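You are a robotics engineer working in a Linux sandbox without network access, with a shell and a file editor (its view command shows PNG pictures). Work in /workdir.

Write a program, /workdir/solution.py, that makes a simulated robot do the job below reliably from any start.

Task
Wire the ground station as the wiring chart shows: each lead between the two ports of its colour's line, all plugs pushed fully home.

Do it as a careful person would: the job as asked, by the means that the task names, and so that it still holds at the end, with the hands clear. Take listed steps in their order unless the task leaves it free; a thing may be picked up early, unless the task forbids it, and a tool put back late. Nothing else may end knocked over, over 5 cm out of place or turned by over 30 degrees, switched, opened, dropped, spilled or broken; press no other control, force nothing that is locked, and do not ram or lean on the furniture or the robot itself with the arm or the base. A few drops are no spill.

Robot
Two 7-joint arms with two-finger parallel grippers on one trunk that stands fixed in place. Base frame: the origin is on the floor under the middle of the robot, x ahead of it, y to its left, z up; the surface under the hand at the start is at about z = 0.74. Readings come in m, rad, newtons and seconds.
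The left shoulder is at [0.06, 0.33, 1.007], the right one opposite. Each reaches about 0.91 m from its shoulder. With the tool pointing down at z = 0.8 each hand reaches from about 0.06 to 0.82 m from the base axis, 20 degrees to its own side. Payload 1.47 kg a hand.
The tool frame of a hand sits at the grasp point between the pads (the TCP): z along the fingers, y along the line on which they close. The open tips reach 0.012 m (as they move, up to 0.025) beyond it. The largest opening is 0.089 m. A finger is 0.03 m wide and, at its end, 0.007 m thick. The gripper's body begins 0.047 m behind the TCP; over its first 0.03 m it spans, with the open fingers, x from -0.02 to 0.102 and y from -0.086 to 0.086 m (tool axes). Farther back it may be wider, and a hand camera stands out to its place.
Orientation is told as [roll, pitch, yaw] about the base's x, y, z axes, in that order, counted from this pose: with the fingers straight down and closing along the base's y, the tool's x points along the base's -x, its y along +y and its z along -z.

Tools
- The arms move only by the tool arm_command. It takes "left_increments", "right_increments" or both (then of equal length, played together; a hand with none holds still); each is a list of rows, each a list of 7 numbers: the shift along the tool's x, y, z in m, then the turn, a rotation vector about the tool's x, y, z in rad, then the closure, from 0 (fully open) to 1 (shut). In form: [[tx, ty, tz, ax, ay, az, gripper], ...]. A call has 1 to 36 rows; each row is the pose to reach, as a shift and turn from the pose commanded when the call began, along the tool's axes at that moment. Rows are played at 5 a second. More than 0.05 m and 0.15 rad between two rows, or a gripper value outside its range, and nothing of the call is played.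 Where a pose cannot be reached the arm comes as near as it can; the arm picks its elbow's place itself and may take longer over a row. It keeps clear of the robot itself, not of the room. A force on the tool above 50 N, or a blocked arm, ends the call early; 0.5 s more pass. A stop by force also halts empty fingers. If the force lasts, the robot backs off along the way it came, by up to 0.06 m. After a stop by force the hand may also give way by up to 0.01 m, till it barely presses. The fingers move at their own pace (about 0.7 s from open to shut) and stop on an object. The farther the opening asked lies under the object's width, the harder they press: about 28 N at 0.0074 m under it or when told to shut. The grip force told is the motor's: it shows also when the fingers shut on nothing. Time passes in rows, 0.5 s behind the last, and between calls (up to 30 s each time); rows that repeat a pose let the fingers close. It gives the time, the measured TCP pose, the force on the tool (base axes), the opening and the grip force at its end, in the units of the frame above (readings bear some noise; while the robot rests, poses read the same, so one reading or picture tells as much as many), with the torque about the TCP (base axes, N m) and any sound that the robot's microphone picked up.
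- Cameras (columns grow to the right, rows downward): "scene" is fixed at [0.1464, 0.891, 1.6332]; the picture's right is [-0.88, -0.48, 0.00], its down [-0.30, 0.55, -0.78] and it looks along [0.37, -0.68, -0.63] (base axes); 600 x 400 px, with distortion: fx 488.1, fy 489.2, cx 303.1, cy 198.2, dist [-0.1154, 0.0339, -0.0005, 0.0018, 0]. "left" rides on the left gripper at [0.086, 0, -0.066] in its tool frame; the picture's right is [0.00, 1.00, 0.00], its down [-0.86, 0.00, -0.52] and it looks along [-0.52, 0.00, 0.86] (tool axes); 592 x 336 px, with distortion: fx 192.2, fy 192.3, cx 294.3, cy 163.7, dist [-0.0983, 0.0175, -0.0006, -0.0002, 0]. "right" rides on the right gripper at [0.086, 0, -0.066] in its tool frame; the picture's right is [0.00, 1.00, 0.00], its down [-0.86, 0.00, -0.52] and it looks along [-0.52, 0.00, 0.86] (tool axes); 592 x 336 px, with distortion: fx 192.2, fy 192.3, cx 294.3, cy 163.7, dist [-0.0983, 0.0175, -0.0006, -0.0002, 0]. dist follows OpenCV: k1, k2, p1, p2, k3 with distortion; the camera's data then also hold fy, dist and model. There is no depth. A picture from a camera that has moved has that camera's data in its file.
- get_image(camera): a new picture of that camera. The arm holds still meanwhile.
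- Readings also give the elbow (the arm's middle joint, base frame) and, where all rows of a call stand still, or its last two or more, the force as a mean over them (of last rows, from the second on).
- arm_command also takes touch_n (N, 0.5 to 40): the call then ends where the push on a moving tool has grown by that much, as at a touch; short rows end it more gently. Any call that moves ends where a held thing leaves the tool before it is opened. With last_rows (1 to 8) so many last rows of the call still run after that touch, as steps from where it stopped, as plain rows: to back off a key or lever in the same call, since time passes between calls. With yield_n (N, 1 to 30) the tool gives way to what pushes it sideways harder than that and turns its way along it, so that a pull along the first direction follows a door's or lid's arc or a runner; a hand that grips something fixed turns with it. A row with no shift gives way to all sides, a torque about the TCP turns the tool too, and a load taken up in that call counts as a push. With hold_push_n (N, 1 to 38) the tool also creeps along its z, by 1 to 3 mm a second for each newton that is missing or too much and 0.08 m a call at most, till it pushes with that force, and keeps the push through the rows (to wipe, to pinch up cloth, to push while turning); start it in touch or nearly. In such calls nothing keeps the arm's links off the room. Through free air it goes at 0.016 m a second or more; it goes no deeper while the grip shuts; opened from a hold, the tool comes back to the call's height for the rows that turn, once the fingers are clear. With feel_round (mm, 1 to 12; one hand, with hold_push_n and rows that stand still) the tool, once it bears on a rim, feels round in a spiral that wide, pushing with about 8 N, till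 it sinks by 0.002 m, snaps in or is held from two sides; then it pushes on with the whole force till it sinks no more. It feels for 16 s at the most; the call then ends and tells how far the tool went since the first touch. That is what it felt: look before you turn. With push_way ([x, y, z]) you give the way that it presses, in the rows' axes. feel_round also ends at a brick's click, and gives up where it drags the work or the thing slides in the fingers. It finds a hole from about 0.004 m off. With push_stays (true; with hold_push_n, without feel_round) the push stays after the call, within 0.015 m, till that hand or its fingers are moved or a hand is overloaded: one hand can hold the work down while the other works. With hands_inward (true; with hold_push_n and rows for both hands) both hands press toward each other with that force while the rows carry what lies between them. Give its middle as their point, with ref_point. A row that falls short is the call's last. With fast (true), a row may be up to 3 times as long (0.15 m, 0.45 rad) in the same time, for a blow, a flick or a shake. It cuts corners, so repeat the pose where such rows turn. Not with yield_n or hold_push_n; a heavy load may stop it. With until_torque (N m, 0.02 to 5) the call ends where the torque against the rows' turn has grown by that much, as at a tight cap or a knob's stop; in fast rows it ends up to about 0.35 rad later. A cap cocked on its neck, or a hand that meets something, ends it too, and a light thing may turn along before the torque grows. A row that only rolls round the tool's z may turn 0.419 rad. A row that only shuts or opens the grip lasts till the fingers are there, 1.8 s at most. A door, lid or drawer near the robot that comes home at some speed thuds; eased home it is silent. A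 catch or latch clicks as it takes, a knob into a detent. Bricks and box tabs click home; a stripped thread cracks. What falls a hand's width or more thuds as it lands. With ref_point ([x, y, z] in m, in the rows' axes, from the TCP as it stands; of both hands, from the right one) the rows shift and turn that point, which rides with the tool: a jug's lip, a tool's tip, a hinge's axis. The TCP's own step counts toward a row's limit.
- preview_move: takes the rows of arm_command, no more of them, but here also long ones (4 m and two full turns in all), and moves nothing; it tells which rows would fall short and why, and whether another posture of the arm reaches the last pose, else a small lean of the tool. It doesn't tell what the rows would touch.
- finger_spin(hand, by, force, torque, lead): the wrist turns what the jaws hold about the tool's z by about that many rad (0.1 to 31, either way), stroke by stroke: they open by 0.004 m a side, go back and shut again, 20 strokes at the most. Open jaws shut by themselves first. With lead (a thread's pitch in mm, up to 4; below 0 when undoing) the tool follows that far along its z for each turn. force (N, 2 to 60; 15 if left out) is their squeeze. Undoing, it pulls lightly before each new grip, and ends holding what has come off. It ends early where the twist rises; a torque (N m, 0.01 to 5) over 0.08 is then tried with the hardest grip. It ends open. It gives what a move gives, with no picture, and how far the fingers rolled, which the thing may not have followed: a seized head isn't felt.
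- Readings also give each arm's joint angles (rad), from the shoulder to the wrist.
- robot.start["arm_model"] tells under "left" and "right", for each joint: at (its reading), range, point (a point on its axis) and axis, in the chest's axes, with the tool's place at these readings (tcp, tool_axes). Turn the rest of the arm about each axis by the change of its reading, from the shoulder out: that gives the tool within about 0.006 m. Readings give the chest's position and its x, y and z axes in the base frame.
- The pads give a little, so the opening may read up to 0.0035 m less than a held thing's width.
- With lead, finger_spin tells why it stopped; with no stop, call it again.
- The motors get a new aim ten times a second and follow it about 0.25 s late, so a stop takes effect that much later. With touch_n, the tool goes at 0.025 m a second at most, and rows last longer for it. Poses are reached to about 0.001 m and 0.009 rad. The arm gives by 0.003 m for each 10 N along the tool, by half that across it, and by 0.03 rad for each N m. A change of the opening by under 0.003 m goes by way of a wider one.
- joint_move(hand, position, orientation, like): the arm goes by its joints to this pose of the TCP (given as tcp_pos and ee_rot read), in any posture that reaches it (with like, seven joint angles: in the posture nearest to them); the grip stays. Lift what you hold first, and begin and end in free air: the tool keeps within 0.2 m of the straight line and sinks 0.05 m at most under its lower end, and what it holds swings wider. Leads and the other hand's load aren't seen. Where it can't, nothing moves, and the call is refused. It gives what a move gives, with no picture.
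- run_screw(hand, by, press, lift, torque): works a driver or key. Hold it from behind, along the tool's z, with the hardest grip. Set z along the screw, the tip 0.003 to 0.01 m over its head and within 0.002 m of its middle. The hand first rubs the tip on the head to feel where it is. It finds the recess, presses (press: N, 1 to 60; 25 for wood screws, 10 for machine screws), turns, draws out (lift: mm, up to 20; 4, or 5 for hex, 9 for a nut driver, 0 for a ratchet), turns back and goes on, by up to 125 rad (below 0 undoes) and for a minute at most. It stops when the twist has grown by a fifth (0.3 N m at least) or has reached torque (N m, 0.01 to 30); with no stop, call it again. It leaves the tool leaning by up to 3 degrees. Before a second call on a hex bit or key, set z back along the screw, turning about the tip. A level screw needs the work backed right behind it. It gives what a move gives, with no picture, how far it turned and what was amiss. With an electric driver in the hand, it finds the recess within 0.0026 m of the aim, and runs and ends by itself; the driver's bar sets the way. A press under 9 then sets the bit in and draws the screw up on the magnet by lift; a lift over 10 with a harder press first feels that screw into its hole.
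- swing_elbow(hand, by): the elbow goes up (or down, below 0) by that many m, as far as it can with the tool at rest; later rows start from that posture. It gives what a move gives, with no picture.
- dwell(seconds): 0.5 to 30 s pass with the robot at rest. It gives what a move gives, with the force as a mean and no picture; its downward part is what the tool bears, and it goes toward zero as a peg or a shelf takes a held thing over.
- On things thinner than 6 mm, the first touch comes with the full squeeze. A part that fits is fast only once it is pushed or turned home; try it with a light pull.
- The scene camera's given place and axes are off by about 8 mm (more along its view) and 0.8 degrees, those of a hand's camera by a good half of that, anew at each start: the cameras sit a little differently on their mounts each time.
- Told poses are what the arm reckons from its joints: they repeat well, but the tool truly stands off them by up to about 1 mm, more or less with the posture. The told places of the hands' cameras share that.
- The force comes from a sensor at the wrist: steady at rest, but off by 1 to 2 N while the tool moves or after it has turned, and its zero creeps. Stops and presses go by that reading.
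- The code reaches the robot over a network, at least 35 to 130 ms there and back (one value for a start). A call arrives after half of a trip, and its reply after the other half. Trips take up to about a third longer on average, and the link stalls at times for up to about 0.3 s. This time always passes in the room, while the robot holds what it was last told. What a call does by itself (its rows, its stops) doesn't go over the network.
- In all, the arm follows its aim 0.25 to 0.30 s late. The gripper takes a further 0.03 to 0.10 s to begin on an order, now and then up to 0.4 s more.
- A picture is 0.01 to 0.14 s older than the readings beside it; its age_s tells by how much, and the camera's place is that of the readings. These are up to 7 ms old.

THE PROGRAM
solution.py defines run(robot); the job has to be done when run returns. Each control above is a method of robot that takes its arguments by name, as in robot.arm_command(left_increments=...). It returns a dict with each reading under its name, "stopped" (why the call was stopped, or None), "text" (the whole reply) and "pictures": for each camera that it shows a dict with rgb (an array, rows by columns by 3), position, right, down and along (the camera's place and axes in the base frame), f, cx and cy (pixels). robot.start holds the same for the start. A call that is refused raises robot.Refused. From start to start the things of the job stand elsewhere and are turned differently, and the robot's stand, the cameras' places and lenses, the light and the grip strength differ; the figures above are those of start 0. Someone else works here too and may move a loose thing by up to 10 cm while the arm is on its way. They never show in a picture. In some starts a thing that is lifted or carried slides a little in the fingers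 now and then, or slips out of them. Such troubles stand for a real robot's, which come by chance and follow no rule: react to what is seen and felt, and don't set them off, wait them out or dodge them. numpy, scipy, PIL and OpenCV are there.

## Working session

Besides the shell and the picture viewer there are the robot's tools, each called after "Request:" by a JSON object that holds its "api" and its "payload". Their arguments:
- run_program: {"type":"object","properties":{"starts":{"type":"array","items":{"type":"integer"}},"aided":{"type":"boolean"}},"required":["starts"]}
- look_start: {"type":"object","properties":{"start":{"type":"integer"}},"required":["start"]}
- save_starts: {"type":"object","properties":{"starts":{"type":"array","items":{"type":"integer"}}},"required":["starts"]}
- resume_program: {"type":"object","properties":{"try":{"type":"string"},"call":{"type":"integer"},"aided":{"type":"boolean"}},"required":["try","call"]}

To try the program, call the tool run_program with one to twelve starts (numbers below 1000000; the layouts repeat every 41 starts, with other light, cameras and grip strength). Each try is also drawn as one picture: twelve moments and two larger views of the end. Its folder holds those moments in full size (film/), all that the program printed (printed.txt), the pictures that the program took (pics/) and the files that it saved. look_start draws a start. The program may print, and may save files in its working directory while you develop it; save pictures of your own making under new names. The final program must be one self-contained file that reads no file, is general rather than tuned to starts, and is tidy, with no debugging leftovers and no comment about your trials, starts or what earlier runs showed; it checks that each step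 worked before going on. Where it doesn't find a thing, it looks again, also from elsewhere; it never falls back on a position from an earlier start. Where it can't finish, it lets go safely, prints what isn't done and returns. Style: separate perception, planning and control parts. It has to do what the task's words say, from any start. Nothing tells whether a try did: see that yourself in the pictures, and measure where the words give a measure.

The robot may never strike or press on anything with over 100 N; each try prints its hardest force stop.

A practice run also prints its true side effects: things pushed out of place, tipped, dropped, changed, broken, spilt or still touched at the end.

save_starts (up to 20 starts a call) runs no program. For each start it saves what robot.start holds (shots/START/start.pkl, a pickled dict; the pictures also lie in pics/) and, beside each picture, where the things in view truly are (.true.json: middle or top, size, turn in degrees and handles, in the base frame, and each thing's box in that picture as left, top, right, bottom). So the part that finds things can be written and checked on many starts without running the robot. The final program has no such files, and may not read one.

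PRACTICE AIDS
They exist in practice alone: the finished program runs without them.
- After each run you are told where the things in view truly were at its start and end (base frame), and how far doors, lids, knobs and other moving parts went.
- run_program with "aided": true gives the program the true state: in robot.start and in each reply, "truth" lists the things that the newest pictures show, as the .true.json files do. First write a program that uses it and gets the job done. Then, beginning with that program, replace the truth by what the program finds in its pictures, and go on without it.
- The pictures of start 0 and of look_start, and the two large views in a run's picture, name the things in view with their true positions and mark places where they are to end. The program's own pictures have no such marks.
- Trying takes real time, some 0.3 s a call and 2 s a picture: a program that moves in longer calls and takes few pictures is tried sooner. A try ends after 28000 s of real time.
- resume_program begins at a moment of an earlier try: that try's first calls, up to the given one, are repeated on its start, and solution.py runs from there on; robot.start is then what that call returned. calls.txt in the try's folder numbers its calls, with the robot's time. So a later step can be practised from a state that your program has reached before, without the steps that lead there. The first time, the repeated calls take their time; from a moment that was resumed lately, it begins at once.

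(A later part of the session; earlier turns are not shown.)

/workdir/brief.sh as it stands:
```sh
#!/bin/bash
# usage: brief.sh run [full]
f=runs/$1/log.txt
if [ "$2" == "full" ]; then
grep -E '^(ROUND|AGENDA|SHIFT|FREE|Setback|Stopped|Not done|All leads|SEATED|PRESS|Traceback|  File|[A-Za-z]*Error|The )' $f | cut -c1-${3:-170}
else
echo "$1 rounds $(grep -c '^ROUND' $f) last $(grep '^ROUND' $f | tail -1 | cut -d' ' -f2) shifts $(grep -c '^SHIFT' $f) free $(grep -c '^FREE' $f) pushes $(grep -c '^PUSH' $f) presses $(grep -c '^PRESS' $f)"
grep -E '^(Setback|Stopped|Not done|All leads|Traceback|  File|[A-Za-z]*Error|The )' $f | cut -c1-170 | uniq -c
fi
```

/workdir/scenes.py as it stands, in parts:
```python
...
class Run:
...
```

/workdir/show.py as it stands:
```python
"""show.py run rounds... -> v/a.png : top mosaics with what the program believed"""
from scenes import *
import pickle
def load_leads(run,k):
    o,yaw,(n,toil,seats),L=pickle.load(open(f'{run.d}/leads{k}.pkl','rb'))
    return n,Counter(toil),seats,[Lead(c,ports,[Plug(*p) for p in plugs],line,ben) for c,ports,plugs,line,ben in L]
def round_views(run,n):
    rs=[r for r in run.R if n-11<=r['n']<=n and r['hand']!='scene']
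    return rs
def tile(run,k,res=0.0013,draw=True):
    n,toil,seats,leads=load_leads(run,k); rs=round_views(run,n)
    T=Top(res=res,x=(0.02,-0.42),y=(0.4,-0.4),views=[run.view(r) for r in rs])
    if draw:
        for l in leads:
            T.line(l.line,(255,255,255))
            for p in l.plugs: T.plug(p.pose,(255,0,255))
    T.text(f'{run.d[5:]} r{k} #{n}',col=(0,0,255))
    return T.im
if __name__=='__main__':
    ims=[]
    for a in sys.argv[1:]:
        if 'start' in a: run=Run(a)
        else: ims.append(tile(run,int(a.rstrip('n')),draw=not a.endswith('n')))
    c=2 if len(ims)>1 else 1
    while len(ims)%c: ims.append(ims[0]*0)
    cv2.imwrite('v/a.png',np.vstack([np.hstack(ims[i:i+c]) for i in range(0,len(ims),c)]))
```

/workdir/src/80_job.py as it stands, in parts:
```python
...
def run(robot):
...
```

Request:
{"api": "run_program", "payload": {"starts": [1,5,6,7,8,9,10,11,12,14,16,43], "aided": true}}

```text
start 1: the program ran to its end; ended at 1110 s after 817 calls; force stops 0; side effects: none; picture: runs/014_start1/film.png
truly, at the start (base frame, m): red lead middle [0.342, 0.082, 0.743]; red plug middle [0.467, 0.077, 0.746], turned -105.0 degrees; red plug middle [0.454, 0.026, 0.746], turned -105.0 degrees; blue lead middle [0.345, -0.225, 0.743]; blue plug middle [0.434, -0.137, 0.746], turned -57.0 degrees; blue plug middle [0.462, -0.181, 0.746], turned -57.0 degrees; black lead middle [0.415, 0.102, 0.743]; black plug middle [0.536, 0.116, 0.746], turned -95.0 degrees; black plug middle [0.532, 0.064, 0.746], turned -95.0 degrees; yellow lead middle [0.356, -0.104, 0.743]; yellow plug middle [0.464, -0.04, 0.746], turned -71.0 degrees; yellow plug middle [0.481, -0.089, 0.746], turned -71.0 degrees; green lead middle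 [0.264, 0.185, 0.741]; green plug middle [0.385, 0.221, 0.746], turned -86.0 degrees; green plug middle [0.389, 0.169, 0.746], turned -86.0 degrees; signal booster middle [0.38, 0.504, 0.769], turned -90.0 degrees
truly, at the end (base frame, m): red lead middle [0.456, 0.177, 0.755]; red plug middle [0.575, 0.21, 0.774], turned -90.0 degrees; red plug middle [0.575, 0.136, 0.774], turned -90.0 degrees; blue lead middle [0.47, 0.21, 0.764]; blue plug middle [0.575, 0.33, 0.774], turned -89.0 degrees; blue plug middle [0.575, 0.092, 0.774], turned -90.0 degrees; black lead middle [0.474, -0.08, 0.759]; black plug middle [0.575, 0.048, 0.774], turned -90.0 degrees; black plug middle [0.575, -0.208, 0.774], turned -90.0 degrees; yellow lead middle [0.492, 0.133, 0.76]; yellow plug middle [0.577, 0.286, 0.774], turned -89.0 degrees; yellow plug middle [0.577, -0.02, 0.774], turned -90.0 degrees; green lead middle [0.456, -0.114, 0.755]; green plug middle [0.577, -0.064, 0.774], turned -89.0 degrees; green plug middle [0.577, -0.16, 0.774], turned -89.0 degrees; wiring chart middle [0.819, 0.111, 0.903], turned -94.0 degrees

start 5: the program ran to its end; ended at 1247 s after 972 calls; force stops 0; side effects: none; picture: runs/014_start5/film.png
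truly, at the start (base frame, m): red lead middle [0.333, 0.145, 0.743]; red plug middle [0.447, 0.096, 0.746], turned -121.0 degrees; red plug middle [0.418, 0.053, 0.746], turned -127.0 degrees; blue lead middle [0.265, -0.012, 0.744]; blue plug middle [0.393, -0.023, 0.746], turned -102.0 degrees; blue plug middle [0.37, -0.069, 0.746], turned -109.0 degrees; black lead middle [0.295, 0.245, 0.743]; black plug middle [0.418, 0.208, 0.746], turned -111.0 degrees; black plug middle [0.392, 0.178, 0.746], turned -114.0 degrees; yellow lead middle [0.353, 0.012, 0.743]; yellow plug middle [0.479, -0.011, 0.746], turned -112.0 degrees; yellow plug middle [0.457, -0.057, 0.746], turned -110.0 degrees; green lead middle [0.342, 0.349, 0.743]; green plug middle [0.462, 0.403, 0.746], turned -74.0 degrees; green plug middle [0.462, 0.349, 0.746], turned -70.0 degrees; signal booster middle [0.33, 0.554, 0.769], turned -90.0 degrees
truly, at the end (base frame, m): red lead middle [0.406, 0.226, 0.755]; red plug middle [0.525, 0.26, 0.774], turned -90.0 degrees; red plug middle [0.525, 0.186, 0.774], turned -89.0 degrees; blue lead middle [0.421, 0.26, 0.761]; blue plug middle [0.525, 0.38, 0.774], turned -89.0 degrees; blue plug middle [0.525, 0.142, 0.774], turned -90.0 degrees; black lead middle [0.426, -0.031, 0.754]; black plug middle [0.525, 0.098, 0.774], turned -90.0 degrees; black plug middle [0.525, -0.158, 0.774], turned -90.0 degrees; yellow lead middle [0.439, 0.183, 0.765]; yellow plug middle [0.527, 0.336, 0.774], turned -89.0 degrees; yellow plug middle [0.527, 0.03, 0.774], turned -90.0 degrees; green lead middle [0.407, -0.061, 0.757]; green plug middle [0.527, -0.014, 0.774], turned -90.0 degrees; green plug middle [0.527, -0.11, 0.774], turned -90.0 degrees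; wiring chart middle [0.771, 0.173, 0.903], turned -91.0 degrees

start 6: the program ran to its end; ended at 984 s after 784 calls; force stops 0; side effects: none; picture: runs/014_start6/film.png
truly, at the start (base frame, m): red lead middle [0.474, 0.183, 0.743]; red plug middle [0.588, 0.135, 0.746], turned -125.0 degrees; red plug middle [0.559, 0.092, 0.746], turned -125.0 degrees; blue lead middle [0.431, -0.203, 0.743]; blue plug middle [0.544, -0.15, 0.746], turned -77.0 degrees; blue plug middle [0.556, -0.201, 0.746], turned -77.0 degrees; black lead middle [0.389, 0.204, 0.744]; black plug middle [0.511, 0.225, 0.746], turned -92.0 degrees; black plug middle [0.509, 0.173, 0.746], turned -93.0 degrees; yellow lead middle [0.407, 0.059, 0.743]; yellow plug middle [0.529, 0.026, 0.746], turned -117.0 degrees; yellow plug middle [0.505, -0.02, 0.746], turned -117.0 degrees; green lead middle [0.43, 0.39, 0.743]; green plug middle [0.556, 0.407, 0.746], turned -94.0 degrees; green plug middle [0.552, 0.356, 0.746], turned -94.0 degrees; signal booster middle [0.43, 0.554, 0.769], turned -90.0 degrees
truly, at the end (base frame, m): red lead middle [0.506, 0.227, 0.754]; red plug middle [0.625, 0.26, 0.774], turned -90.0 degrees; red plug middle [0.625, 0.186, 0.774], turned -90.0 degrees; blue lead middle [0.52, 0.26, 0.763]; blue plug middle [0.625, 0.38, 0.774], turned -90.0 degrees; blue plug middle [0.625, 0.142, 0.774], turned -90.0 degrees; black lead middle [0.524, -0.03, 0.758]; black plug middle [0.625, 0.098, 0.774], turned -90.0 degrees; black plug middle [0.625, -0.158, 0.774], turned -90.0 degrees; yellow lead middle [0.54, 0.183, 0.762]; yellow plug middle [0.627, 0.336, 0.774], turned -90.0 degrees; yellow plug middle [0.627, 0.03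, 0.774], turned -90.0 degrees; green lead middle [0.507, -0.064, 0.753]; green plug middle [0.627, -0.014, 0.774], turned -90.0 degrees; green plug middle [0.627, -0.11, 0.774], turned -89.0 degrees; signal booster middle [0.43, 0.554, 0.769], turned -90.0 degrees

start 7: the program ran to its end; ended at 1220 s after 966 calls; force stops 0; side effects: none; picture: runs/014_start7/film.png
truly, at the start (base frame, m): red lead middle [0.345, -0.007, 0.743]; red plug middle [0.464, 0.03, 0.746], turned -80.0 degrees; red plug middle [0.469, -0.023, 0.746], turned -84.0 degrees; blue lead middle [0.365, -0.162, 0.743]; blue plug middle [0.479, -0.213, 0.746], turned -125.0 degrees; blue plug middle [0.447, -0.254, 0.746], turned -129.0 degrees; black lead middle [0.358, 0.179, 0.743]; black plug middle [0.481, 0.161, 0.746], turned -110.0 degrees; black plug middle [0.463, 0.112, 0.746], turned -110.0 degrees; yellow lead middle [0.336, -0.068, 0.743]; yellow plug middle [0.461, -0.067, 0.746], turned -103.0 degrees; yellow plug middle [0.455, -0.117, 0.746], turned -102.0 degrees; green lead middle [0.334, 0.331, 0.743]; green plug middle [0.453, 0.288, 0.746], turned -121.0 degrees; green plug middle [0.426, 0.244, 0.746], turned -121.0 degrees; wiring chart middle [0.767, 0.084, 0.903], turned -95.0 degrees
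truly, at the end (base frame, m): red lead middle [0.407, 0.12, 0.753]; red plug middle [0.525, 0.16, 0.774], turned -90.0 degrees; red plug middle [0.525, 0.086, 0.774], turned -90.0 degrees; blue lead middle [0.442, 0.156, 0.767]; blue plug middle [0.525, 0.28, 0.774], turned 90.0 degrees; blue plug middle [0.525, 0.042, 0.774], turned -90.0 degrees; black lead middle [0.427, -0.129, 0.753]; black plug middle [0.525, -0.002, 0.774], turned -91.0 degrees; black plug middle [0.525, -0.258, 0.774], turned -90.0 degrees; yellow lead middle [0.441, 0.083, 0.759]; yellow plug middle [0.527, 0.236, 0.774], turned -90.0 degrees; yellow plug middle [0.527, -0.07, 0.774], turned -91.0 degrees; green lead middle [0.408, -0.156, 0.759]; green plug middle [0.527, -0.114, 0.774], turned -91.0 degrees; green plug middle [0.527, -0.21, 0.774], turned -90.0 degrees; signal booster middle [0.33, 0.454, 0.769], turned -90.0 degrees

start 8: the program ran to its end; ended at 1419 s after 1073 calls; force stops 0; side effects: none; picture: runs/014_start8/film.png
truly, at the start (base frame, m): red lead middle [0.346, -0.016, 0.743]; red plug middle [0.46, 0.035, 0.746], turned -78.0 degrees; red plug middle [0.47, -0.016, 0.746], turned -78.0 degrees; blue lead middle [0.276, -0.17, 0.743]; blue plug middle [0.401, -0.177, 0.746], turned -105.0 degrees; blue plug middle [0.387, -0.227, 0.746], turned -105.0 degrees; black lead middle [0.337, 0.143, 0.743]; black plug middle [0.459, 0.167, 0.746], turned -91.0 degrees; black plug middle [0.458, 0.115, 0.746], turned -91.0 degrees; yellow lead middle [0.324, -0.05, 0.744]; yellow plug middle [0.449, -0.075, 0.746], turned -111.0 degrees; yellow plug middle [0.427, -0.122, 0.746], turned -114.0 degrees; green lead middle [0.363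, 0.257, 0.743]; green plug middle [0.475, 0.316, 0.746], turned -74.0 degrees; green plug middle [0.489, 0.266, 0.746], turned -74.0 degrees; signal booster middle [0.33, 0.454, 0.769], turned -90.0 degrees
truly, at the end (base frame, m): red lead middle [0.405, 0.127, 0.755]; red plug middle [0.525, 0.16, 0.774], turned -90.0 degrees; red plug middle [0.525, 0.086, 0.774], turned -90.0 degrees; blue lead middle [0.422, 0.152, 0.767]; blue plug middle [0.525, 0.042, 0.774], turned 91.0 degrees; blue plug middle [0.525, 0.28, 0.774], turned 90.0 degrees; black lead middle [0.425, -0.129, 0.761]; black plug middle [0.525, -0.002, 0.774], turned -91.0 degrees; black plug middle [0.525, -0.258, 0.775], turned -90.0 degrees; yellow lead middle [0.439, 0.084, 0.762]; yellow plug middle [0.527, 0.236, 0.774], turned -89.0 degrees; yellow plug middle [0.527, -0.07, 0.774], turned -91.0 degrees; green lead middle [0.407, -0.167, 0.754]; green plug middle [0.527, -0.114, 0.774], turned -90.0 degrees; green plug middle [0.527, -0.21, 0.774], turned -90.0 degrees; signal booster middle [0.33, 0.454, 0.769], turned -90.0 degrees

start 9: the program ran to its end; ended at 1210 s after 886 calls; force stops 0; side effects: none; picture: runs/014_start9/film.png
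truly, at the start (base frame, m): red lead middle [0.393, 0.025, 0.744]; red plug middle [0.517, 0.012, 0.746], turned -109.0 degrees; red plug middle [0.5, -0.037, 0.746], turned -108.0 degrees; blue lead middle [0.337, -0.165, 0.745]; blue plug middle [0.47, -0.189, 0.746], turned -105.0 degrees; blue plug middle [0.427, -0.232, 0.746], turned -106.0 degrees; black lead middle [0.351, 0.076, 0.743]; black plug middle [0.448, 0.153, 0.746], turned -62.0 degrees; black plug middle [0.47, 0.11, 0.746], turned -71.0 degrees; yellow lead middle [0.341, -0.142, 0.743]; yellow plug middle [0.458, -0.098, 0.746], turned -81.0 degrees; yellow plug middle [0.468, -0.15, 0.746], turned -86.0 degrees; green lead middle [0.405, 0.196, 0.743]; green plug middle [0.498, 0.282, 0.746], turned -59.0 degrees; green plug middle [0.524, 0.237, 0.746], turned -59.0 degrees; signal booster middle [0.38, 0.454, 0.769], turned -90.0 degrees
truly, at the end (base frame, m): red lead middle [0.457, 0.122, 0.753]; red plug middle [0.575, 0.16, 0.774], turned -91.0 degrees; red plug middle [0.575, 0.086, 0.774], turned -91.0 degrees; blue lead middle [0.472, 0.162, 0.759]; blue plug middle [0.575, 0.28, 0.774], turned -90.0 degrees; blue plug middle [0.575, 0.042, 0.774], turned -90.0 degrees; black lead middle [0.477, -0.13, 0.753]; black plug middle [0.575, -0.002, 0.774], turned -90.0 degrees; black plug middle [0.575, -0.258, 0.774], turned -91.0 degrees; yellow lead middle [0.491, 0.084, 0.759]; yellow plug middle [0.577, 0.236, 0.774], turned -90.0 degrees; yellow plug middle [0.577, -0.069, 0.774], turned -91.0 degrees; green lead middle [0.456, -0.158, 0.756]; green plug middle [0.577, -0.114, 0.774], turned -91.0 degrees; green plug middle [0.577, -0.21, 0.774], turned -91.0 degrees

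start 10: the program ran to its end; ended at 1062 s after 793 calls; force stops 0; side effects: none; picture: runs/014_start10/film.png
truly, at the start (base frame, m): red lead middle [0.357, -0.029, 0.743]; red plug middle [0.476, 0.008, 0.746], turned -85.0 degrees; red plug middle [0.48, -0.044, 0.746], turned -85.0 degrees; blue lead middle [0.285, -0.137, 0.742]; blue plug middle [0.402, -0.18, 0.746], turned -122.0 degrees; blue plug middle [0.374, -0.224, 0.746], turned -122.0 degrees; black lead middle [0.339, 0.129, 0.743]; black plug middle [0.463, 0.138, 0.746], turned -98.0 degrees; black plug middle [0.456, 0.087, 0.746], turned -98.0 degrees; yellow lead middle [0.376, -0.175, 0.747]; yellow plug middle [0.485, -0.116, 0.746], turned -72.0 degrees; yellow plug middle [0.501, -0.165, 0.746], turned -72.0 degrees; green lead middle [0.37, 0.31, 0.743]; green plug middle [0.495, 0.286, 0.746], turned -113.0 degrees; green plug middle [0.474, 0.238, 0.746], turned -113.0 degrees; signal booster middle [0.38, 0.454, 0.769], turned -90.0 degrees
truly, at the end (base frame, m): red lead middle [0.456, 0.126, 0.755]; red plug middle [0.575, 0.16, 0.774], turned -90.0 degrees; red plug middle [0.575, 0.086, 0.774], turned -90.0 degrees; blue lead middle [0.471, 0.162, 0.759]; blue plug middle [0.575, 0.28, 0.774], turned -90.0 degrees; blue plug middle [0.575, 0.042, 0.774], turned -90.0 degrees; black lead middle [0.474, -0.13, 0.763]; black plug middle [0.575, -0.002, 0.774], turned -90.0 degrees; black plug middle [0.575, -0.258, 0.774], turned -90.0 degrees; yellow lead middle [0.489, 0.084, 0.764]; yellow plug middle [0.577, 0.236, 0.774], turned -90.0 degrees; yellow plug middle [0.577, -0.07, 0.774], turned -90.0 degrees; green lead middle [0.458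, -0.159, 0.753]; green plug middle [0.577, -0.114, 0.774], turned -90.0 degrees; green plug middle [0.577, -0.21, 0.774], turned -90.0 degrees; signal booster middle [0.38, 0.454, 0.769], turned -90.0 degrees

start 11: the program ran to its end; ended at 1159 s after 893 calls; force stops 0; side effects: none; picture: runs/014_start11/film.png
truly, at the start (base frame, m): red lead middle [0.446, -0.018, 0.743]; red plug middle [0.555, 0.041, 0.746], turned -74.0 degrees; red plug middle [0.57, -0.009, 0.746], turned -74.0 degrees; blue lead middle [0.448, -0.163, 0.745]; blue plug middle [0.574, -0.191, 0.746], turned -112.0 degrees; blue plug middle [0.543, -0.231, 0.746], turned -106.0 degrees; black lead middle [0.464, 0.098, 0.743]; black plug middle [0.576, 0.152, 0.746], turned -76.0 degrees; black plug middle [0.588, 0.101, 0.746], turned -76.0 degrees; yellow lead middle [0.455, -0.132, 0.743]; yellow plug middle [0.568, -0.078, 0.746], turned -77.0 degrees; yellow plug middle [0.582, -0.128, 0.746], turned -77.0 degrees; green lead middle [0.468, 0.34, 0.743]; green plug middle [0.591, 0.312, 0.746], turned -115.0 degrees; green plug middle [0.569, 0.265, 0.746], turned -115.0 degrees; signal booster middle [0.43, 0.454, 0.769], turned -90.0 degrees
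truly, at the end (base frame, m): red lead middle [0.506, 0.127, 0.754]; red plug middle [0.625, 0.16, 0.774], turned -90.0 degrees; red plug middle [0.625, 0.086, 0.774], turned -89.0 degrees; blue lead middle [0.523, 0.161, 0.764]; blue plug middle [0.625, 0.28, 0.774], turned -90.0 degrees; blue plug middle [0.625, 0.042, 0.774], turned -89.0 degrees; black lead middle [0.524, -0.13, 0.761]; black plug middle [0.625, -0.002, 0.774], turned -90.0 degrees; black plug middle [0.625, -0.258, 0.774], turned -90.0 degrees; yellow lead middle [0.54, 0.083, 0.761]; yellow plug middle [0.627, 0.236, 0.774], turned -90.0 degrees; yellow plug middle [0.627, -0.07, 0.774], turned -90.0 degrees; green lead middle [0.507, -0.159, 0.755]; green plug middle [0.627, -0.114, 0.774], turned -90.0 degrees; green plug middle [0.627, -0.21, 0.774], turned -90.0 degrees

start 12: the program ran to its end; ended at 1175 s after 904 calls; force stops 0; side effects: none; picture: runs/014_start12/film.png
truly, at the start (base frame, m): red lead middle [0.329, 0.003, 0.744]; red plug middle [0.45, 0.039, 0.746], turned -82.0 degrees; red plug middle [0.45, -0.01, 0.746], turned -88.0 degrees; blue lead middle [0.334, -0.209, 0.743]; blue plug middle [0.457, -0.189, 0.746], turned -93.0 degrees; blue plug middle [0.454, -0.241, 0.746], turned -93.0 degrees; black lead middle [0.333, 0.072, 0.743]; black plug middle [0.436, 0.157, 0.746], turned -61.0 degrees; black plug middle [0.442, 0.106, 0.746], turned -56.0 degrees; yellow lead middle [0.342, -0.072, 0.744]; yellow plug middle [0.466, -0.093, 0.746], turned -111.0 degrees; yellow plug middle [0.449, -0.142, 0.746], turned -112.0 degrees; green lead middle [0.294, 0.303, 0.743]; green plug middle [0.417, 0.272, 0.746], turned -116.0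 degrees; green plug middle [0.394, 0.226, 0.746], turned -116.0 degrees; signal booster middle [0.33, 0.454, 0.769], turned -90.0 degrees
truly, at the end (base frame, m): red lead middle [0.407, 0.125, 0.756]; red plug middle [0.525, 0.086, 0.774], turned 90.0 degrees; red plug middle [0.525, 0.16, 0.774], turned 90.0 degrees; blue lead middle [0.404, 0.205, 0.763]; blue plug middle [0.327, 0.133, 0.75], turned 115.0 degrees; blue plug middle [0.349, 0.116, 0.749], turned 155.0 degrees; black lead middle [0.249, -0.084, 0.745]; black plug middle [0.339, 0.007, 0.746], turned -77.0 degrees; black plug middle [0.374, -0.077, 0.746], turned -53.0 degrees; yellow lead middle [0.439, 0.083, 0.764]; yellow plug middle [0.527, 0.236, 0.774], turned -90.0 degrees; yellow plug middle [0.527, -0.07, 0.774], turned -90.0 degrees; green lead middle [0.408, -0.172, 0.756]; green plug middle [0.527, -0.114, 0.774], turned -90.0 degrees; green plug middle [0.527, -0.21, 0.774], turned -90.0 degrees; signal booster middle [0.33, 0.454, 0.769], turned -90.0 degrees

start 14: the program ran to its end; ended at 1024 s after 823 calls; force stops 1, the hardest at 50 N; side effects: none; picture: runs/014_start14/film.png
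truly, at the start (base frame, m): red lead middle [0.421, -0.016, 0.744]; red plug middle [0.529, 0.042, 0.746], turned -74.0 degrees; red plug middle [0.543, -0.008, 0.746], turned -74.0 degrees; blue lead middle [0.424, -0.292, 0.743]; blue plug middle [0.541, -0.251, 0.746], turned -83.0 degrees; blue plug middle [0.548, -0.303, 0.746], turned -83.0 degrees; black lead middle [0.326, 0.132, 0.745]; black plug middle [0.45, 0.126, 0.746], turned -105.0 degrees; black plug middle [0.436, 0.075, 0.746], turned -105.0 degrees; yellow lead middle [0.295, -0.02, 0.742]; yellow plug middle [0.419, 0.005, 0.746], turned -90.0 degrees; yellow plug middle [0.419, -0.047, 0.746], turned -90.0 degrees; green lead middle [0.357, 0.149, 0.743]; green plug middle [0.454, 0.231, 0.746], turned -62.0 degrees; green plug middle [0.479, 0.185, 0.746], turned -61.0 degrees; signal booster middle [0.38, 0.454, 0.769], turned -90.0 degrees
truly, at the end (base frame, m): red lead middle [0.458, 0.117, 0.753]; red plug middle [0.575, 0.16, 0.774], turned -89.0 degrees; red plug middle [0.575, 0.086, 0.774], turned -90.0 degrees; blue lead middle [0.471, 0.161, 0.757]; blue plug middle [0.575, 0.28, 0.774], turned -89.0 degrees; blue plug middle [0.575, 0.042, 0.774], turned -89.0 degrees; black lead middle [0.474, -0.13, 0.761]; black plug middle [0.575, -0.002, 0.774], turned -89.0 degrees; black plug middle [0.575, -0.258, 0.774], turned -90.0 degrees; yellow lead middle [0.49, 0.083, 0.76]; yellow plug middle [0.577, 0.236, 0.774], turned -89.0 degrees; yellow plug middle [0.577, -0.07, 0.774], turned -90.0 degrees; green lead middle [0.458, -0.162, 0.753]; green plug middle [0.577, -0.114, 0.774], turned -90.0 degrees; green plug middle [0.577, -0.21, 0.774], turned -90.0 degrees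; orange element middle [0.38, 0.504, 0.764], turned -90.0 degrees

start 16: the program ran to its end; ended at 1618 s after 1209 calls; force stops 0; side effects: none; picture: runs/014_start16/film.png
truly, at the start (base frame, m): red lead middle [0.357, 0.055, 0.743]; red plug middle [0.478, 0.082, 0.746], turned -83.0 degrees; red plug middle [0.479, 0.03, 0.746], turned -89.0 degrees; blue lead middle [0.411, -0.23, 0.743]; blue plug middle [0.52, -0.171, 0.746], turned -73.0 degrees; blue plug middle [0.535, -0.221, 0.746], turned -73.0 degrees; black lead middle [0.403, 0.071, 0.743]; black plug middle [0.502, 0.112, 0.746], turned -93.0 degrees; black plug middle [0.541, 0.063, 0.746], turned -81.0 degrees; yellow lead middle [0.418, -0.096, 0.743]; yellow plug middle [0.54, -0.064, 0.746], turned -87.0 degrees; yellow plug middle [0.543, -0.116, 0.746], turned -87.0 degrees; green lead middle [0.306, 0.169, 0.743]; green plug middle [0.425, 0.214, 0.746], turned -81.0 degrees; green plug middle [0.433, 0.162, 0.746], turned -81.0 degrees; signal booster middle [0.38, 0.504, 0.769], turned -90.0 degrees
truly, at the end (base frame, m): red lead middle [0.456, 0.176, 0.755]; red plug middle [0.575, 0.21, 0.774], turned -90.0 degrees; red plug middle [0.575, 0.136, 0.774], turned -90.0 degrees; blue lead middle [0.471, 0.211, 0.762]; blue plug middle [0.575, 0.33, 0.774], turned -90.0 degrees; blue plug middle [0.575, 0.092, 0.774], turned -90.0 degrees; black lead middle [0.44, -0.03, 0.761]; black plug middle [0.366, -0.118, 0.746], turned 99.0 degrees; black plug middle [0.575, 0.048, 0.774], turned 90.0 degrees; yellow lead middle [0.489, 0.133, 0.762]; yellow plug middle [0.577, 0.286, 0.774], turned -90.0 degrees; yellow plug middle [0.577, -0.02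, 0.774], turned -90.0 degrees; green lead middle [0.458, -0.112, 0.754]; green plug middle [0.577, -0.064, 0.774], turned -90.0 degrees; green plug middle [0.577, -0.16, 0.774], turned -90.0 degrees

start 43: the program ran to its end; ended at 1393 s after 1114 calls; force stops 0; side effects: none; picture: runs/014_start43/film.png
truly, at the start (base frame, m): red lead middle [0.312, 0.022, 0.743]; red plug middle [0.437, 0.02, 0.746], turned -103.0 degrees; red plug middle [0.425, -0.031, 0.746], turned -103.0 degrees; blue lead middle [0.308, -0.171, 0.744]; blue plug middle [0.429, -0.205, 0.746], turned -117.0 degrees; blue plug middle [0.402, -0.25, 0.746], turned -114.0 degrees; black lead middle [0.332, 0.159, 0.743]; black plug middle [0.456, 0.16, 0.746], turned -101.0 degrees; black plug middle [0.446, 0.109, 0.746], turned -101.0 degrees; yellow lead middle [0.316, -0.139, 0.744]; yellow plug middle [0.436, -0.1, 0.746], turned -86.0 degrees; yellow plug middle [0.442, -0.152, 0.746], turned -86.0 degrees; green lead middle [0.33, 0.259, 0.743]; green plug middle [0.455, 0.278, 0.746], turned -93.0 degrees; green plug middle [0.452, 0.226, 0.746], turned -93.0 degrees; signal booster middle [0.33, 0.454, 0.769], turned -90.0 degrees
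truly, at the end (base frame, m): red lead middle [0.405, 0.124, 0.757]; red plug middle [0.525, 0.16, 0.774], turned -90.0 degrees; red plug middle [0.525, 0.086, 0.774], turned -90.0 degrees; blue lead middle [0.421, 0.163, 0.757]; blue plug middle [0.525, 0.28, 0.774], turned -90.0 degrees; blue plug middle [0.525, 0.042, 0.774], turned -90.0 degrees; black lead middle [0.425, -0.129, 0.762]; black plug middle [0.525, -0.002, 0.774], turned -90.0 degrees; black plug middle [0.525, -0.258, 0.774], turned -90.0 degrees; yellow lead middle [0.446, 0.083, 0.766]; yellow plug middle [0.527, -0.07, 0.774], turned 87.0 degrees; yellow plug middle [0.527, 0.236, 0.774], turned 90.0 degrees; green lead middle [0.408, -0.163, 0.755]; green plug middle [0.527, -0.114, 0.774], turned -90.0 degrees; green plug middle [0.527, -0.21, 0.774], turned -90.0 degrees; wiring chart middle [0.777, 0.074, 0.903], turned -88.0 degrees
```

```bash
cd /workdir; for s in 1 5 6 7 8 9 10 11 12 14 16 43; do ./brief.sh 014_start$s; done; grep -B8 -A6 -E 'stopped.*(above|50|exceed)' runs/014_start14/log.txt | grep -v candidate | grep -B8 -A6 -vE 'as much as was asked|^[A-Za-z]|image|preview|   $' | cut -c1-250 | head -40
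```

```text
014_start1 rounds 20 last 19 shifts 8 free 0 pushes 21 presses 10
      1 Setback: the fingers shut to 1.3 mm.
      1 All leads are wired as the chart shows.
014_start5 rounds 24 last 23 shifts 12 free 0 pushes 22 presses 12
      1 All leads are wired as the chart shows.
014_start6 rounds 19 last 18 shifts 5 free 2 pushes 21 presses 10
      1 All leads are wired as the chart shows.
014_start7 rounds 27 last 23 shifts 9 free 3 pushes 21 presses 10
      1 Setback: the fingers shut to 0.0 mm.
      2 Setback: a finger came down on something.
      1 All leads are wired as the chart shows.
014_start8 rounds 31 last 29 shifts 10 free 3 pushes 21 presses 10
      1 Setback: no step is within reach.
      1 Setback: the fingers shut to 12.0 mm.
      4 Setback: no step is within reach.
      1 All leads are wired as the chart shows.
014_start9 rounds 22 last 21 shifts 8 free 2 pushes 21 presses 10
      1 All leads are wired as the chart shows.
014_start10 rounds 19 last 18 shifts 6 free 1 pushes 21 presses 10
      1 All leads are wired as the chart shows.
014_start11 rounds 22 last 21 shifts 9 free 1 pushes 21 presses 10
      1 All leads are wired as the chart shows.
014_start12 rounds 37 last 35 shifts 9 free 1 pushes 12 presses 0
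      3 Setback: no step is within reach.
      1 Setback: a finger came down on something.
     17 Setback: no step is within reach.
      1 Not done: the red lead's left plug is not pressed home; the red lead's right plug is not pressed home; the yellow lead's left plug is not pressed home; the yellow lead's 
014_start14 rounds 20 last 19 shifts 7 free 0 pushes 21 presses 10
      1 Setback: a finger came down on something.
      1 All leads are wired as the chart shows.
014_start16 rounds 46 last 35 shifts 8 free 7 pushes 18 presses 0
      1 Setback: the black plug is no longer where it was seen.
      1 Setback: no step is within reach.
      2 Setback: the black plug is no longer where it was seen.
      1 Setback: no step is within reach.
      1 Setback: the black plug is no longer where it was seen.
      1 Setback: a finger came down on something.
      3 Setback: no step is within reach.
      4 Setback: a finger came down on something.
      3 Setback: no step is within reach.
      1 Setback: a finger came down on something.
      1 Not done: the red lead's left plug is not pressed home; the red lead's right plug is not pressed home; the yellow lead's left plug is not pressed home; the yellow lead's 
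014_start43 rounds 31 last 26 shifts 12 free 3 pushes 22 presses 12
      3 Setback: a finger came down on something.
      1 All leads are wired as the chart shows.
  #527 arm t=681.0 real=1178 l [0.3912,0.1988,0.8216] [0.0,-0.421,-0.529] F[0.0,-0.4,0.3] w0.0228 e1.29    
  #528 image left [0.2996 0.2524 0.8465]
CLOSE blue [-0.1627  0.1693  0.0065 -0.5326  0.0487 -0.0016] 0.75 [-0.1633  0.1696  0.0058 -0.5078 -0.0128  0.0075] 0.69
  #529 preview left_ every row is in reach
  #530 arm t=682.8 real=1181 l [0.4104,0.1884,0.7878] [-0.004,-0.419,-0.508] F[-0.5,0.0,-0.1] w0.0228 e1.30    
  #531 arm t=685.0 real=1183 l [0.4099,0.1893,0.7735] [-0.005,-0.412,-0.506] F[0.1,0.1,-0.1] w0.0228 e1.29 {'touch_n': 3}   left hand out of reach, approached as far as the arm can: row 8 (row 8: joint 1, 7 at its end (1 is at the shoulder); short by
Setback: a finger came down on something.
  #532 arm t=685.9 real=1184 l [0.4098,0.189,0.7904] [-0.004,-0.415,-0.504] F[-0.2,0.1,0.0] w0.0228 e1.30    left hand out of reach, approached as far as the arm can: row 1 (row 1: the arm can't take that pose from this posture; short by 0.017 m and 
  #533 joi t=687.4 real=1186 l [0.412,0.1984,0.7682] [0.008,-0.257,-0.413] F[0.3,0.6,4.4] w0.0228 e1.29 {'hand': 'left', 'position': [0.4, 0.22, 1.0], 'orientation': [0, 0, 0], 'like': [1.3, -0.6, -0.8, 2.3, -0.4, 1.3, -2.4]}  stopped (left hand): th
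  #534 joi t=689.5 real=1190 r [0.3998,-0.2208,1.0001] [0.002,-0.002,0.0] F[0.2,0.2,0.9] w0.0228 e1.27 {'hand': 'right', 'position': [0.4, -0.22, 1.0], 'orientation': [0, 0, 0], 'like': [1.3, -0.6, -0.8, 2.3, -0.4, 1.3, -2.4]}   
  #535 arm t=692.5 real=1192 l [0.4734,0.2491,0.9202] [0.005,-0.1,-0.003] F[0.1,0.3,-0.2] w0.0228 e1.29 r [0.4745,-0.1087,0.9198] [-0.003,-0.096,0.0] F[-0.1,-0.1,0.4] w0.0228 e1.30    
  #536 image left [0.3806 0.2493 0.977 ]
  #537 image right [ 0.3825 -0.1087  0.9782]
  #538 arm t=694.7 real=1196 l [0.3038,0.2498,0.9202] [0.002,0.099,0.0] F[0.3,0.2,-0.1] w0.0228 e1.23 r [0.3045,-0.1091,0.9202] [0.0,0.099,0.003] F[0.3,0.4,0.8] w0.0228 e1.28    
  #539 image left [0.2244 0.2499 0.9946]
```

```bash
cd /workdir; cat > brief.sh <<'EOF'
#!/bin/bash
f=runs/$1/log.txt
if [ "$2" == "full" ]; then
grep -E '^(ROUND|SHIFT|FREE|Setback|Stopped|Not done|All leads|Traceback|  File|[A-Za-z]*Error|The )' $f | sed -E 's/\[0, 1\]0\/0\.[0-9]+(<[a-z]+)*/OK/g; s/ +0\. +0\. +\]/]/g; s/ +/ /g' | cut -c1-${3:-150} | awk '/^ROUND/{r=$2} r>='${4:-0}' && r<='${5:-99}
else
echo "$1 rounds $(grep '^ROUND' $f | tail -1 | cut -d' ' -f2) shifts $(grep -c '^SHIFT' $f) free $(grep -c '^FREE' $f) pushes $(grep -c '^PUSH' $f) presses $(grep -c '^PRESS' $f) $(grep -E '^(Not done|All leads)' $f | cut -c1-9)" $(grep -E '^(Setback|Stopped|Traceback|  File|[A-Za-z]*Error|The )' $f | sed 's/Setback://' | cut -c1-100 | sort | uniq -c)
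fi
EOF
./brief.sh 014_start12 full 150 0 19; python3 show.py 014_start12 0n 1n 2n 3n 4n 5n
```

```text
ROUND 0 37 red[]2/0.38<yel<bla yellow[]2/0.38<red green[]2/0.38 blue[]2/0.39 black[]2/0.39<red
SHIFT black left [-0.2735 0.0369 0.0237 1.4841] [-0.34 -0.26 0.0295 1.5708]
ROUND 1 71 red[]2/0.38<yel yellow[]2/0.38<red green[]2/0.39 blue[]2/0.39<bla black[]2/0.38
FREE red right [-0.1197 -0.0161 0.0255 -0.3154] [-0.1547 -0.0161 0.0295 -0.3154]
ROUND 2 100 red[]2/0.38<yel yellow[]2/0.39<red green[]2/0.39 blue[]2/0.39<bla black[]2/0.38
SHIFT red left [-0.2806 -0.0321 0.0251 1.8797] [-0.315 0.08 0.0295 1.5708]
ROUND 3 133 red[]2/0.38 yellow[]2/0.39<red green[]2/0.39 blue[]2/0.39<bla black[]2/0.39
SHIFT red left [-0.3109 0.0835 0.024 1.2608] [-0.285 0.2 0.0295 1.1708]
ROUND 4 166 red[]2/0.39 yellow[]2/0.39 green[]2/0.39 blue[]2/0.39<bla black[]2/0.39
SHIFT yellow left [-0.2047 0.0674 0.0255 0.5977] [-0.315 -0.08 0.0295 1.5708]
ROUND 5 199 red[]2/0.38 yellow[]2/0.38 green[]2/0.39 blue[]2/0.39<bla black[]2/0.38
ROUND 6 239 red[1]1/0.38 yellow[]2/0.39 green[]2/0.38 blue[]2/0.39<bla black[]2/0.39
ROUND 7 278 redOK yellow[]2/0.39 green[]2/0.39 blue[]2/0.39<bla black[]2/0.38
ROUND 8 317 redOK yellow[1]1/0.39 green[]2/0.39 blue[]2/0.39<bla black[]2/0.38
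ROUND 9 357 redOK yellowOK green[]2/0.39 blue[]2/0.39<bla black[]2/0.38
SHIFT black left [-0.3398 -0.2708 0.0255 1.6092] [-0.34 -0.12 0.0295 1.9708]
ROUND 10 390 redOK yellowOK green[]2/0.39 blue[]2/0.39 black[]2/0.38
SHIFT blue right [-0.2796 -0.2145 0.0244 -1.6895] [-0.315 0.12 0.0295 -1.5708]
ROUND 11 424 redOK yellowOK green[]2/0.39 blue[]2/0.39 black[]2/0.38
SHIFT green left [-0.2982 0.3401 0.0252 0.4506] [-0.315 -0.22 0.0295 1.5708]
ROUND 12 458 redOK yellowOK green[]2/0.39 blue[]2/0.39 black[]2/0.37
ROUND 13 497 redOK yellowOK green[0]1/0.39 blue[]2/0.38 black[]2/0.38<gre
ROUND 14 536 redOK yellowOK greenOK blue[]2/0.38 black[]2/0.37
SHIFT blue left [-0.3343 0.1174 0.0255 1.581] [-0.34 0.18 0.0295 1.9708]
ROUND 15 569 redOK yellowOK greenOK blue[]0/0.20 black[]2/0.37
ROUND 15 581 redOK yellowOK greenOK blue[]0/0.04 black[]2/0.41
Setback: no step is within reach.
ROUND 16 597 redOK yellowOK greenOK blue[]2/0.39<yel black[]2/0.38
Setback: no step is within reach.
ROUND 17 613 redOK yellowOK greenOK blue[]2/0.42<yel black[]2/0.38
Setback: no step is within reach.
ROUND 18 629 redOK yellowOK greenOK blue[]2/0.31 black[]2/0.38
SHIFT blue left [-0.1356 0.2433 0.0255 -0.1416] [-0.34 0.18 0.0295 1.9708]
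Setback: a finger came down on something.
ROUND 19 653 redOK yellowOK greenOK blue[]2/0.41 black[]2/0.38
Setback: no step is within reach.
```

View /workdir/v/a.png

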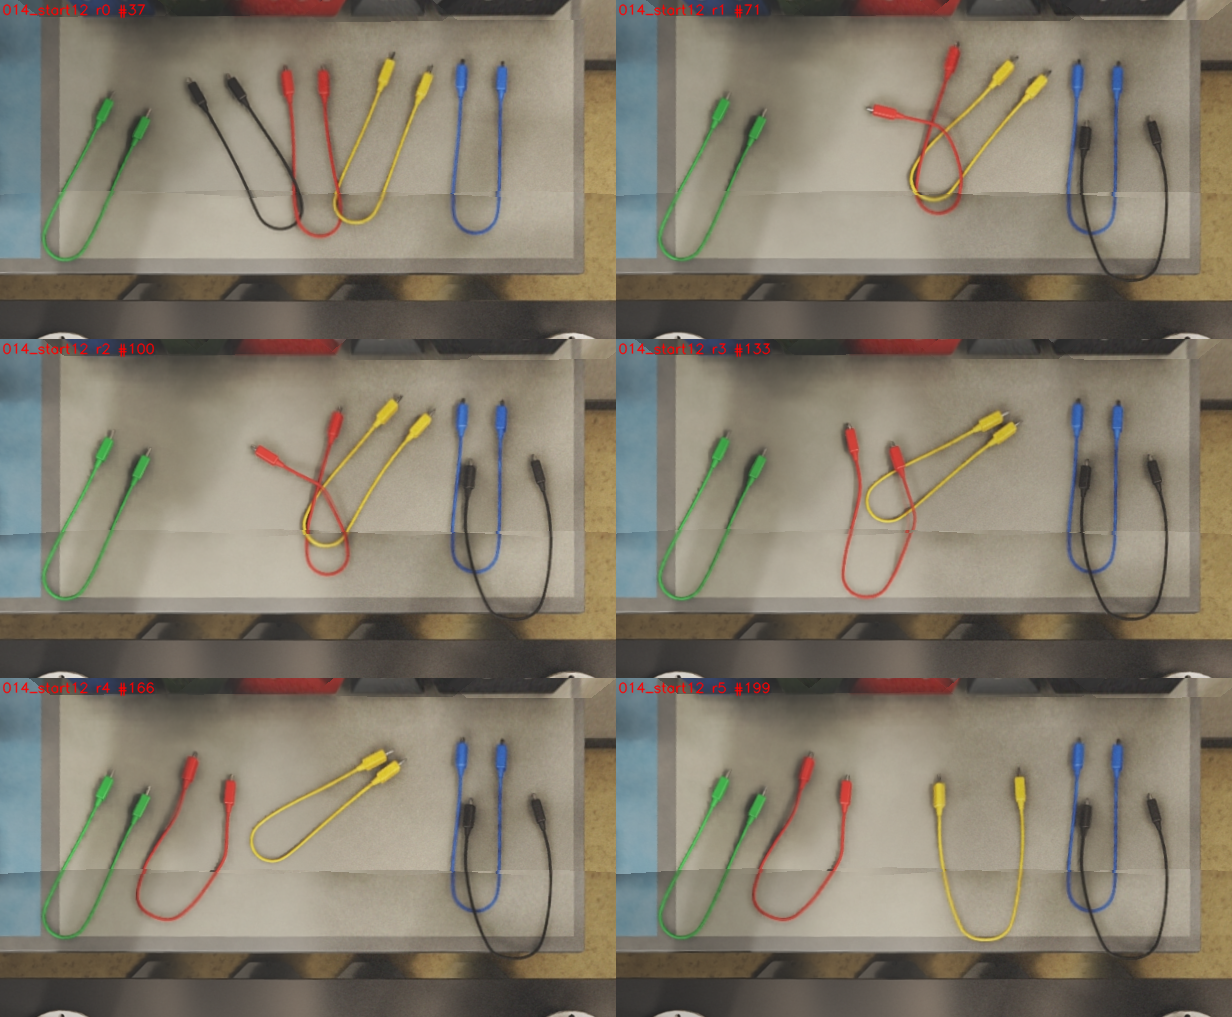

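```bash
cd /workdir; awk '/^ROUND 14 /,/^ROUND 15 /' runs/014_start12/log.txt | grep -E ' arm t|CONF' | cut -c1-150 | head -14; cat > v1.py <<'EOF'
from show import *
# usage: v1.py run item... ; item = rK (round mosaic), rKn, or call number (picture), optional crop n:x0,y0,x1,y1
ims=[]
for a in sys.argv[1:]:
    if 'start' in a and '/' not in a: run=Run(a); continue
    a,*crop=a.split(':')
    if a[0]=='r' and '/' not in a: im=tile(run,int(a[1:].rstrip('n')),draw=not a.endswith('n'))
    elif a[0]=='f': im=cv2.imread(sorted(glob.glob(run.d+'/film/*.png')+glob.glob(run.d+'/film/*.jpg'))[int(a[1:])])
    else: im=cv2.imread(run.N[int(a)]['file'])
    if crop: x0,y0,x1,y1=map(int,crop[0].split(',')); im=im[y0:y1,x0:x1]
    k=min(616/im.shape[1],345/im.shape[0]); im=cv2.resize(im,None,fx=k,fy=k,interpolation=cv2.INTER_CUBIC); t=np.zeros((346,617,3),np.uint8); t[:im.shape[0],:im.shape[1]]=im
    if a[0]!='r': cv2.putText(t,a,(2,14),0,0.45,(0,0,255),1,cv2.LINE_AA)
    ims.append(t)
while len(ims)%2: ims.append(ims[0]*0)
cv2.imwrite('v/a.png',np.vstack([np.hstack(ims[i:i+2]) for i in range(0,len(ims),2)]))
EOF
ls runs/014_start12/film; grep 'image scene' runs/014_start12/log.txt | tail -3; python3 v1.py 014_start12 r14n $(grep 'image scene' runs/014_start12/log.txt | tail -1 | awk '{print substr($1,2)}') r15n r16n r18n f-1
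```

```text
  #537 arm t=749.7 real=1253 l [0.4238,0.0708,0.9904] [-0.003,-0.102,-0.002] F[0.0,0.6,-0.6] w0.0228 e1.30 r [0.4239,-0.2885,0.9906] [-0.002,-0.101,-0
  #541 arm t=757.5 real=1260 l [0.1999,0.1293,0.8354] [0.0,0.0,1.581] F[0.1,-0.4,0.0] w0.0228 e1.28    
CONFIRM blue 0.5714285714285714 1.00000003973643
  #543 arm t=759.3 real=1262 l [0.1994,0.13,0.7826] [0.002,0.0,1.581] F[0.4,-0.1,-0.1] w0.0228 e1.30    
  #544 arm t=761.8 real=1264 l [0.1999,0.1293,0.7656] [0.0,0.0,1.58] F[-0.1,0.1,1.3] w0.0228 e1.30 {'touch_n': 3}  stopped in row 9 (left hand): the f
  #545 arm t=763.5 real=1265 l [0.1994,0.1306,0.7667] [0.0,0.002,1.581] F[0.0,0.1,-0.2] w0.0228 e1.30    
  #546 arm t=765.0 real=1267 l [0.1994,0.1306,0.7667] [0.0,0.0,1.581] F[0.0,0.2,-0.1] w0.0019 e1.30    
  #547 arm t=769.1 real=1275 l [0.3506,0.1309,1.0156] [0.0,0.0,1.581] F[-0.4,0.1,-0.6] w0.0019 e1.29    
  #548 arm t=772.6 real=1282 l [0.3505,0.2585,1.0147] [-0.005,-0.003,1.97] F[-0.2,0.0,-0.8] w0.0019 e1.27    
  #550 arm t=775.8 real=1288 l [0.2489,0.2161,0.8547] [0.002,0.0,1.969] F[-0.3,-0.1,0.1] w0.0019 e1.24    
  #551 arm t=777.8 real=1291 l [0.1998,0.1954,0.7812] [0.0,-0.002,1.969] F[-0.6,0.2,0.4] w0.0019 e1.25    
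  #552 arm t=779.8 real=1294 l [0.1938,0.1931,0.7696] [0.0,-0.002,1.971] F[-0.4,0.0,0.7] w0.0019 e1.19 {'touch_n': 3}   
  #553 arm t=781.1 real=1297 l [0.1937,0.1931,0.7696] [0.0,-0.002,1.971] F[0.1,0.0,0.1] w0.0232 e1.19    
  #554 arm t=782.4 real=1299 l [0.1932,0.1921,0.8198] [0.0,0.0,1.971] F[0.3,-0.6,0.1] w0.0232 e1.14    
00_0s.png
01_49s.png
02_84s.png
03_136s.png
04_208s.png
05_288s.png
06_445s.png
07_565s.png
08_690s.png
09_816s.png
10_955s.png
11_1175s.png
  #404 image scene [ 0.143  -0.6901  1.2398]
  #438 image scene [ 0.143  -0.6901  1.2398]
  #549 image scene [ 0.143  -0.6901  1.2398]
```

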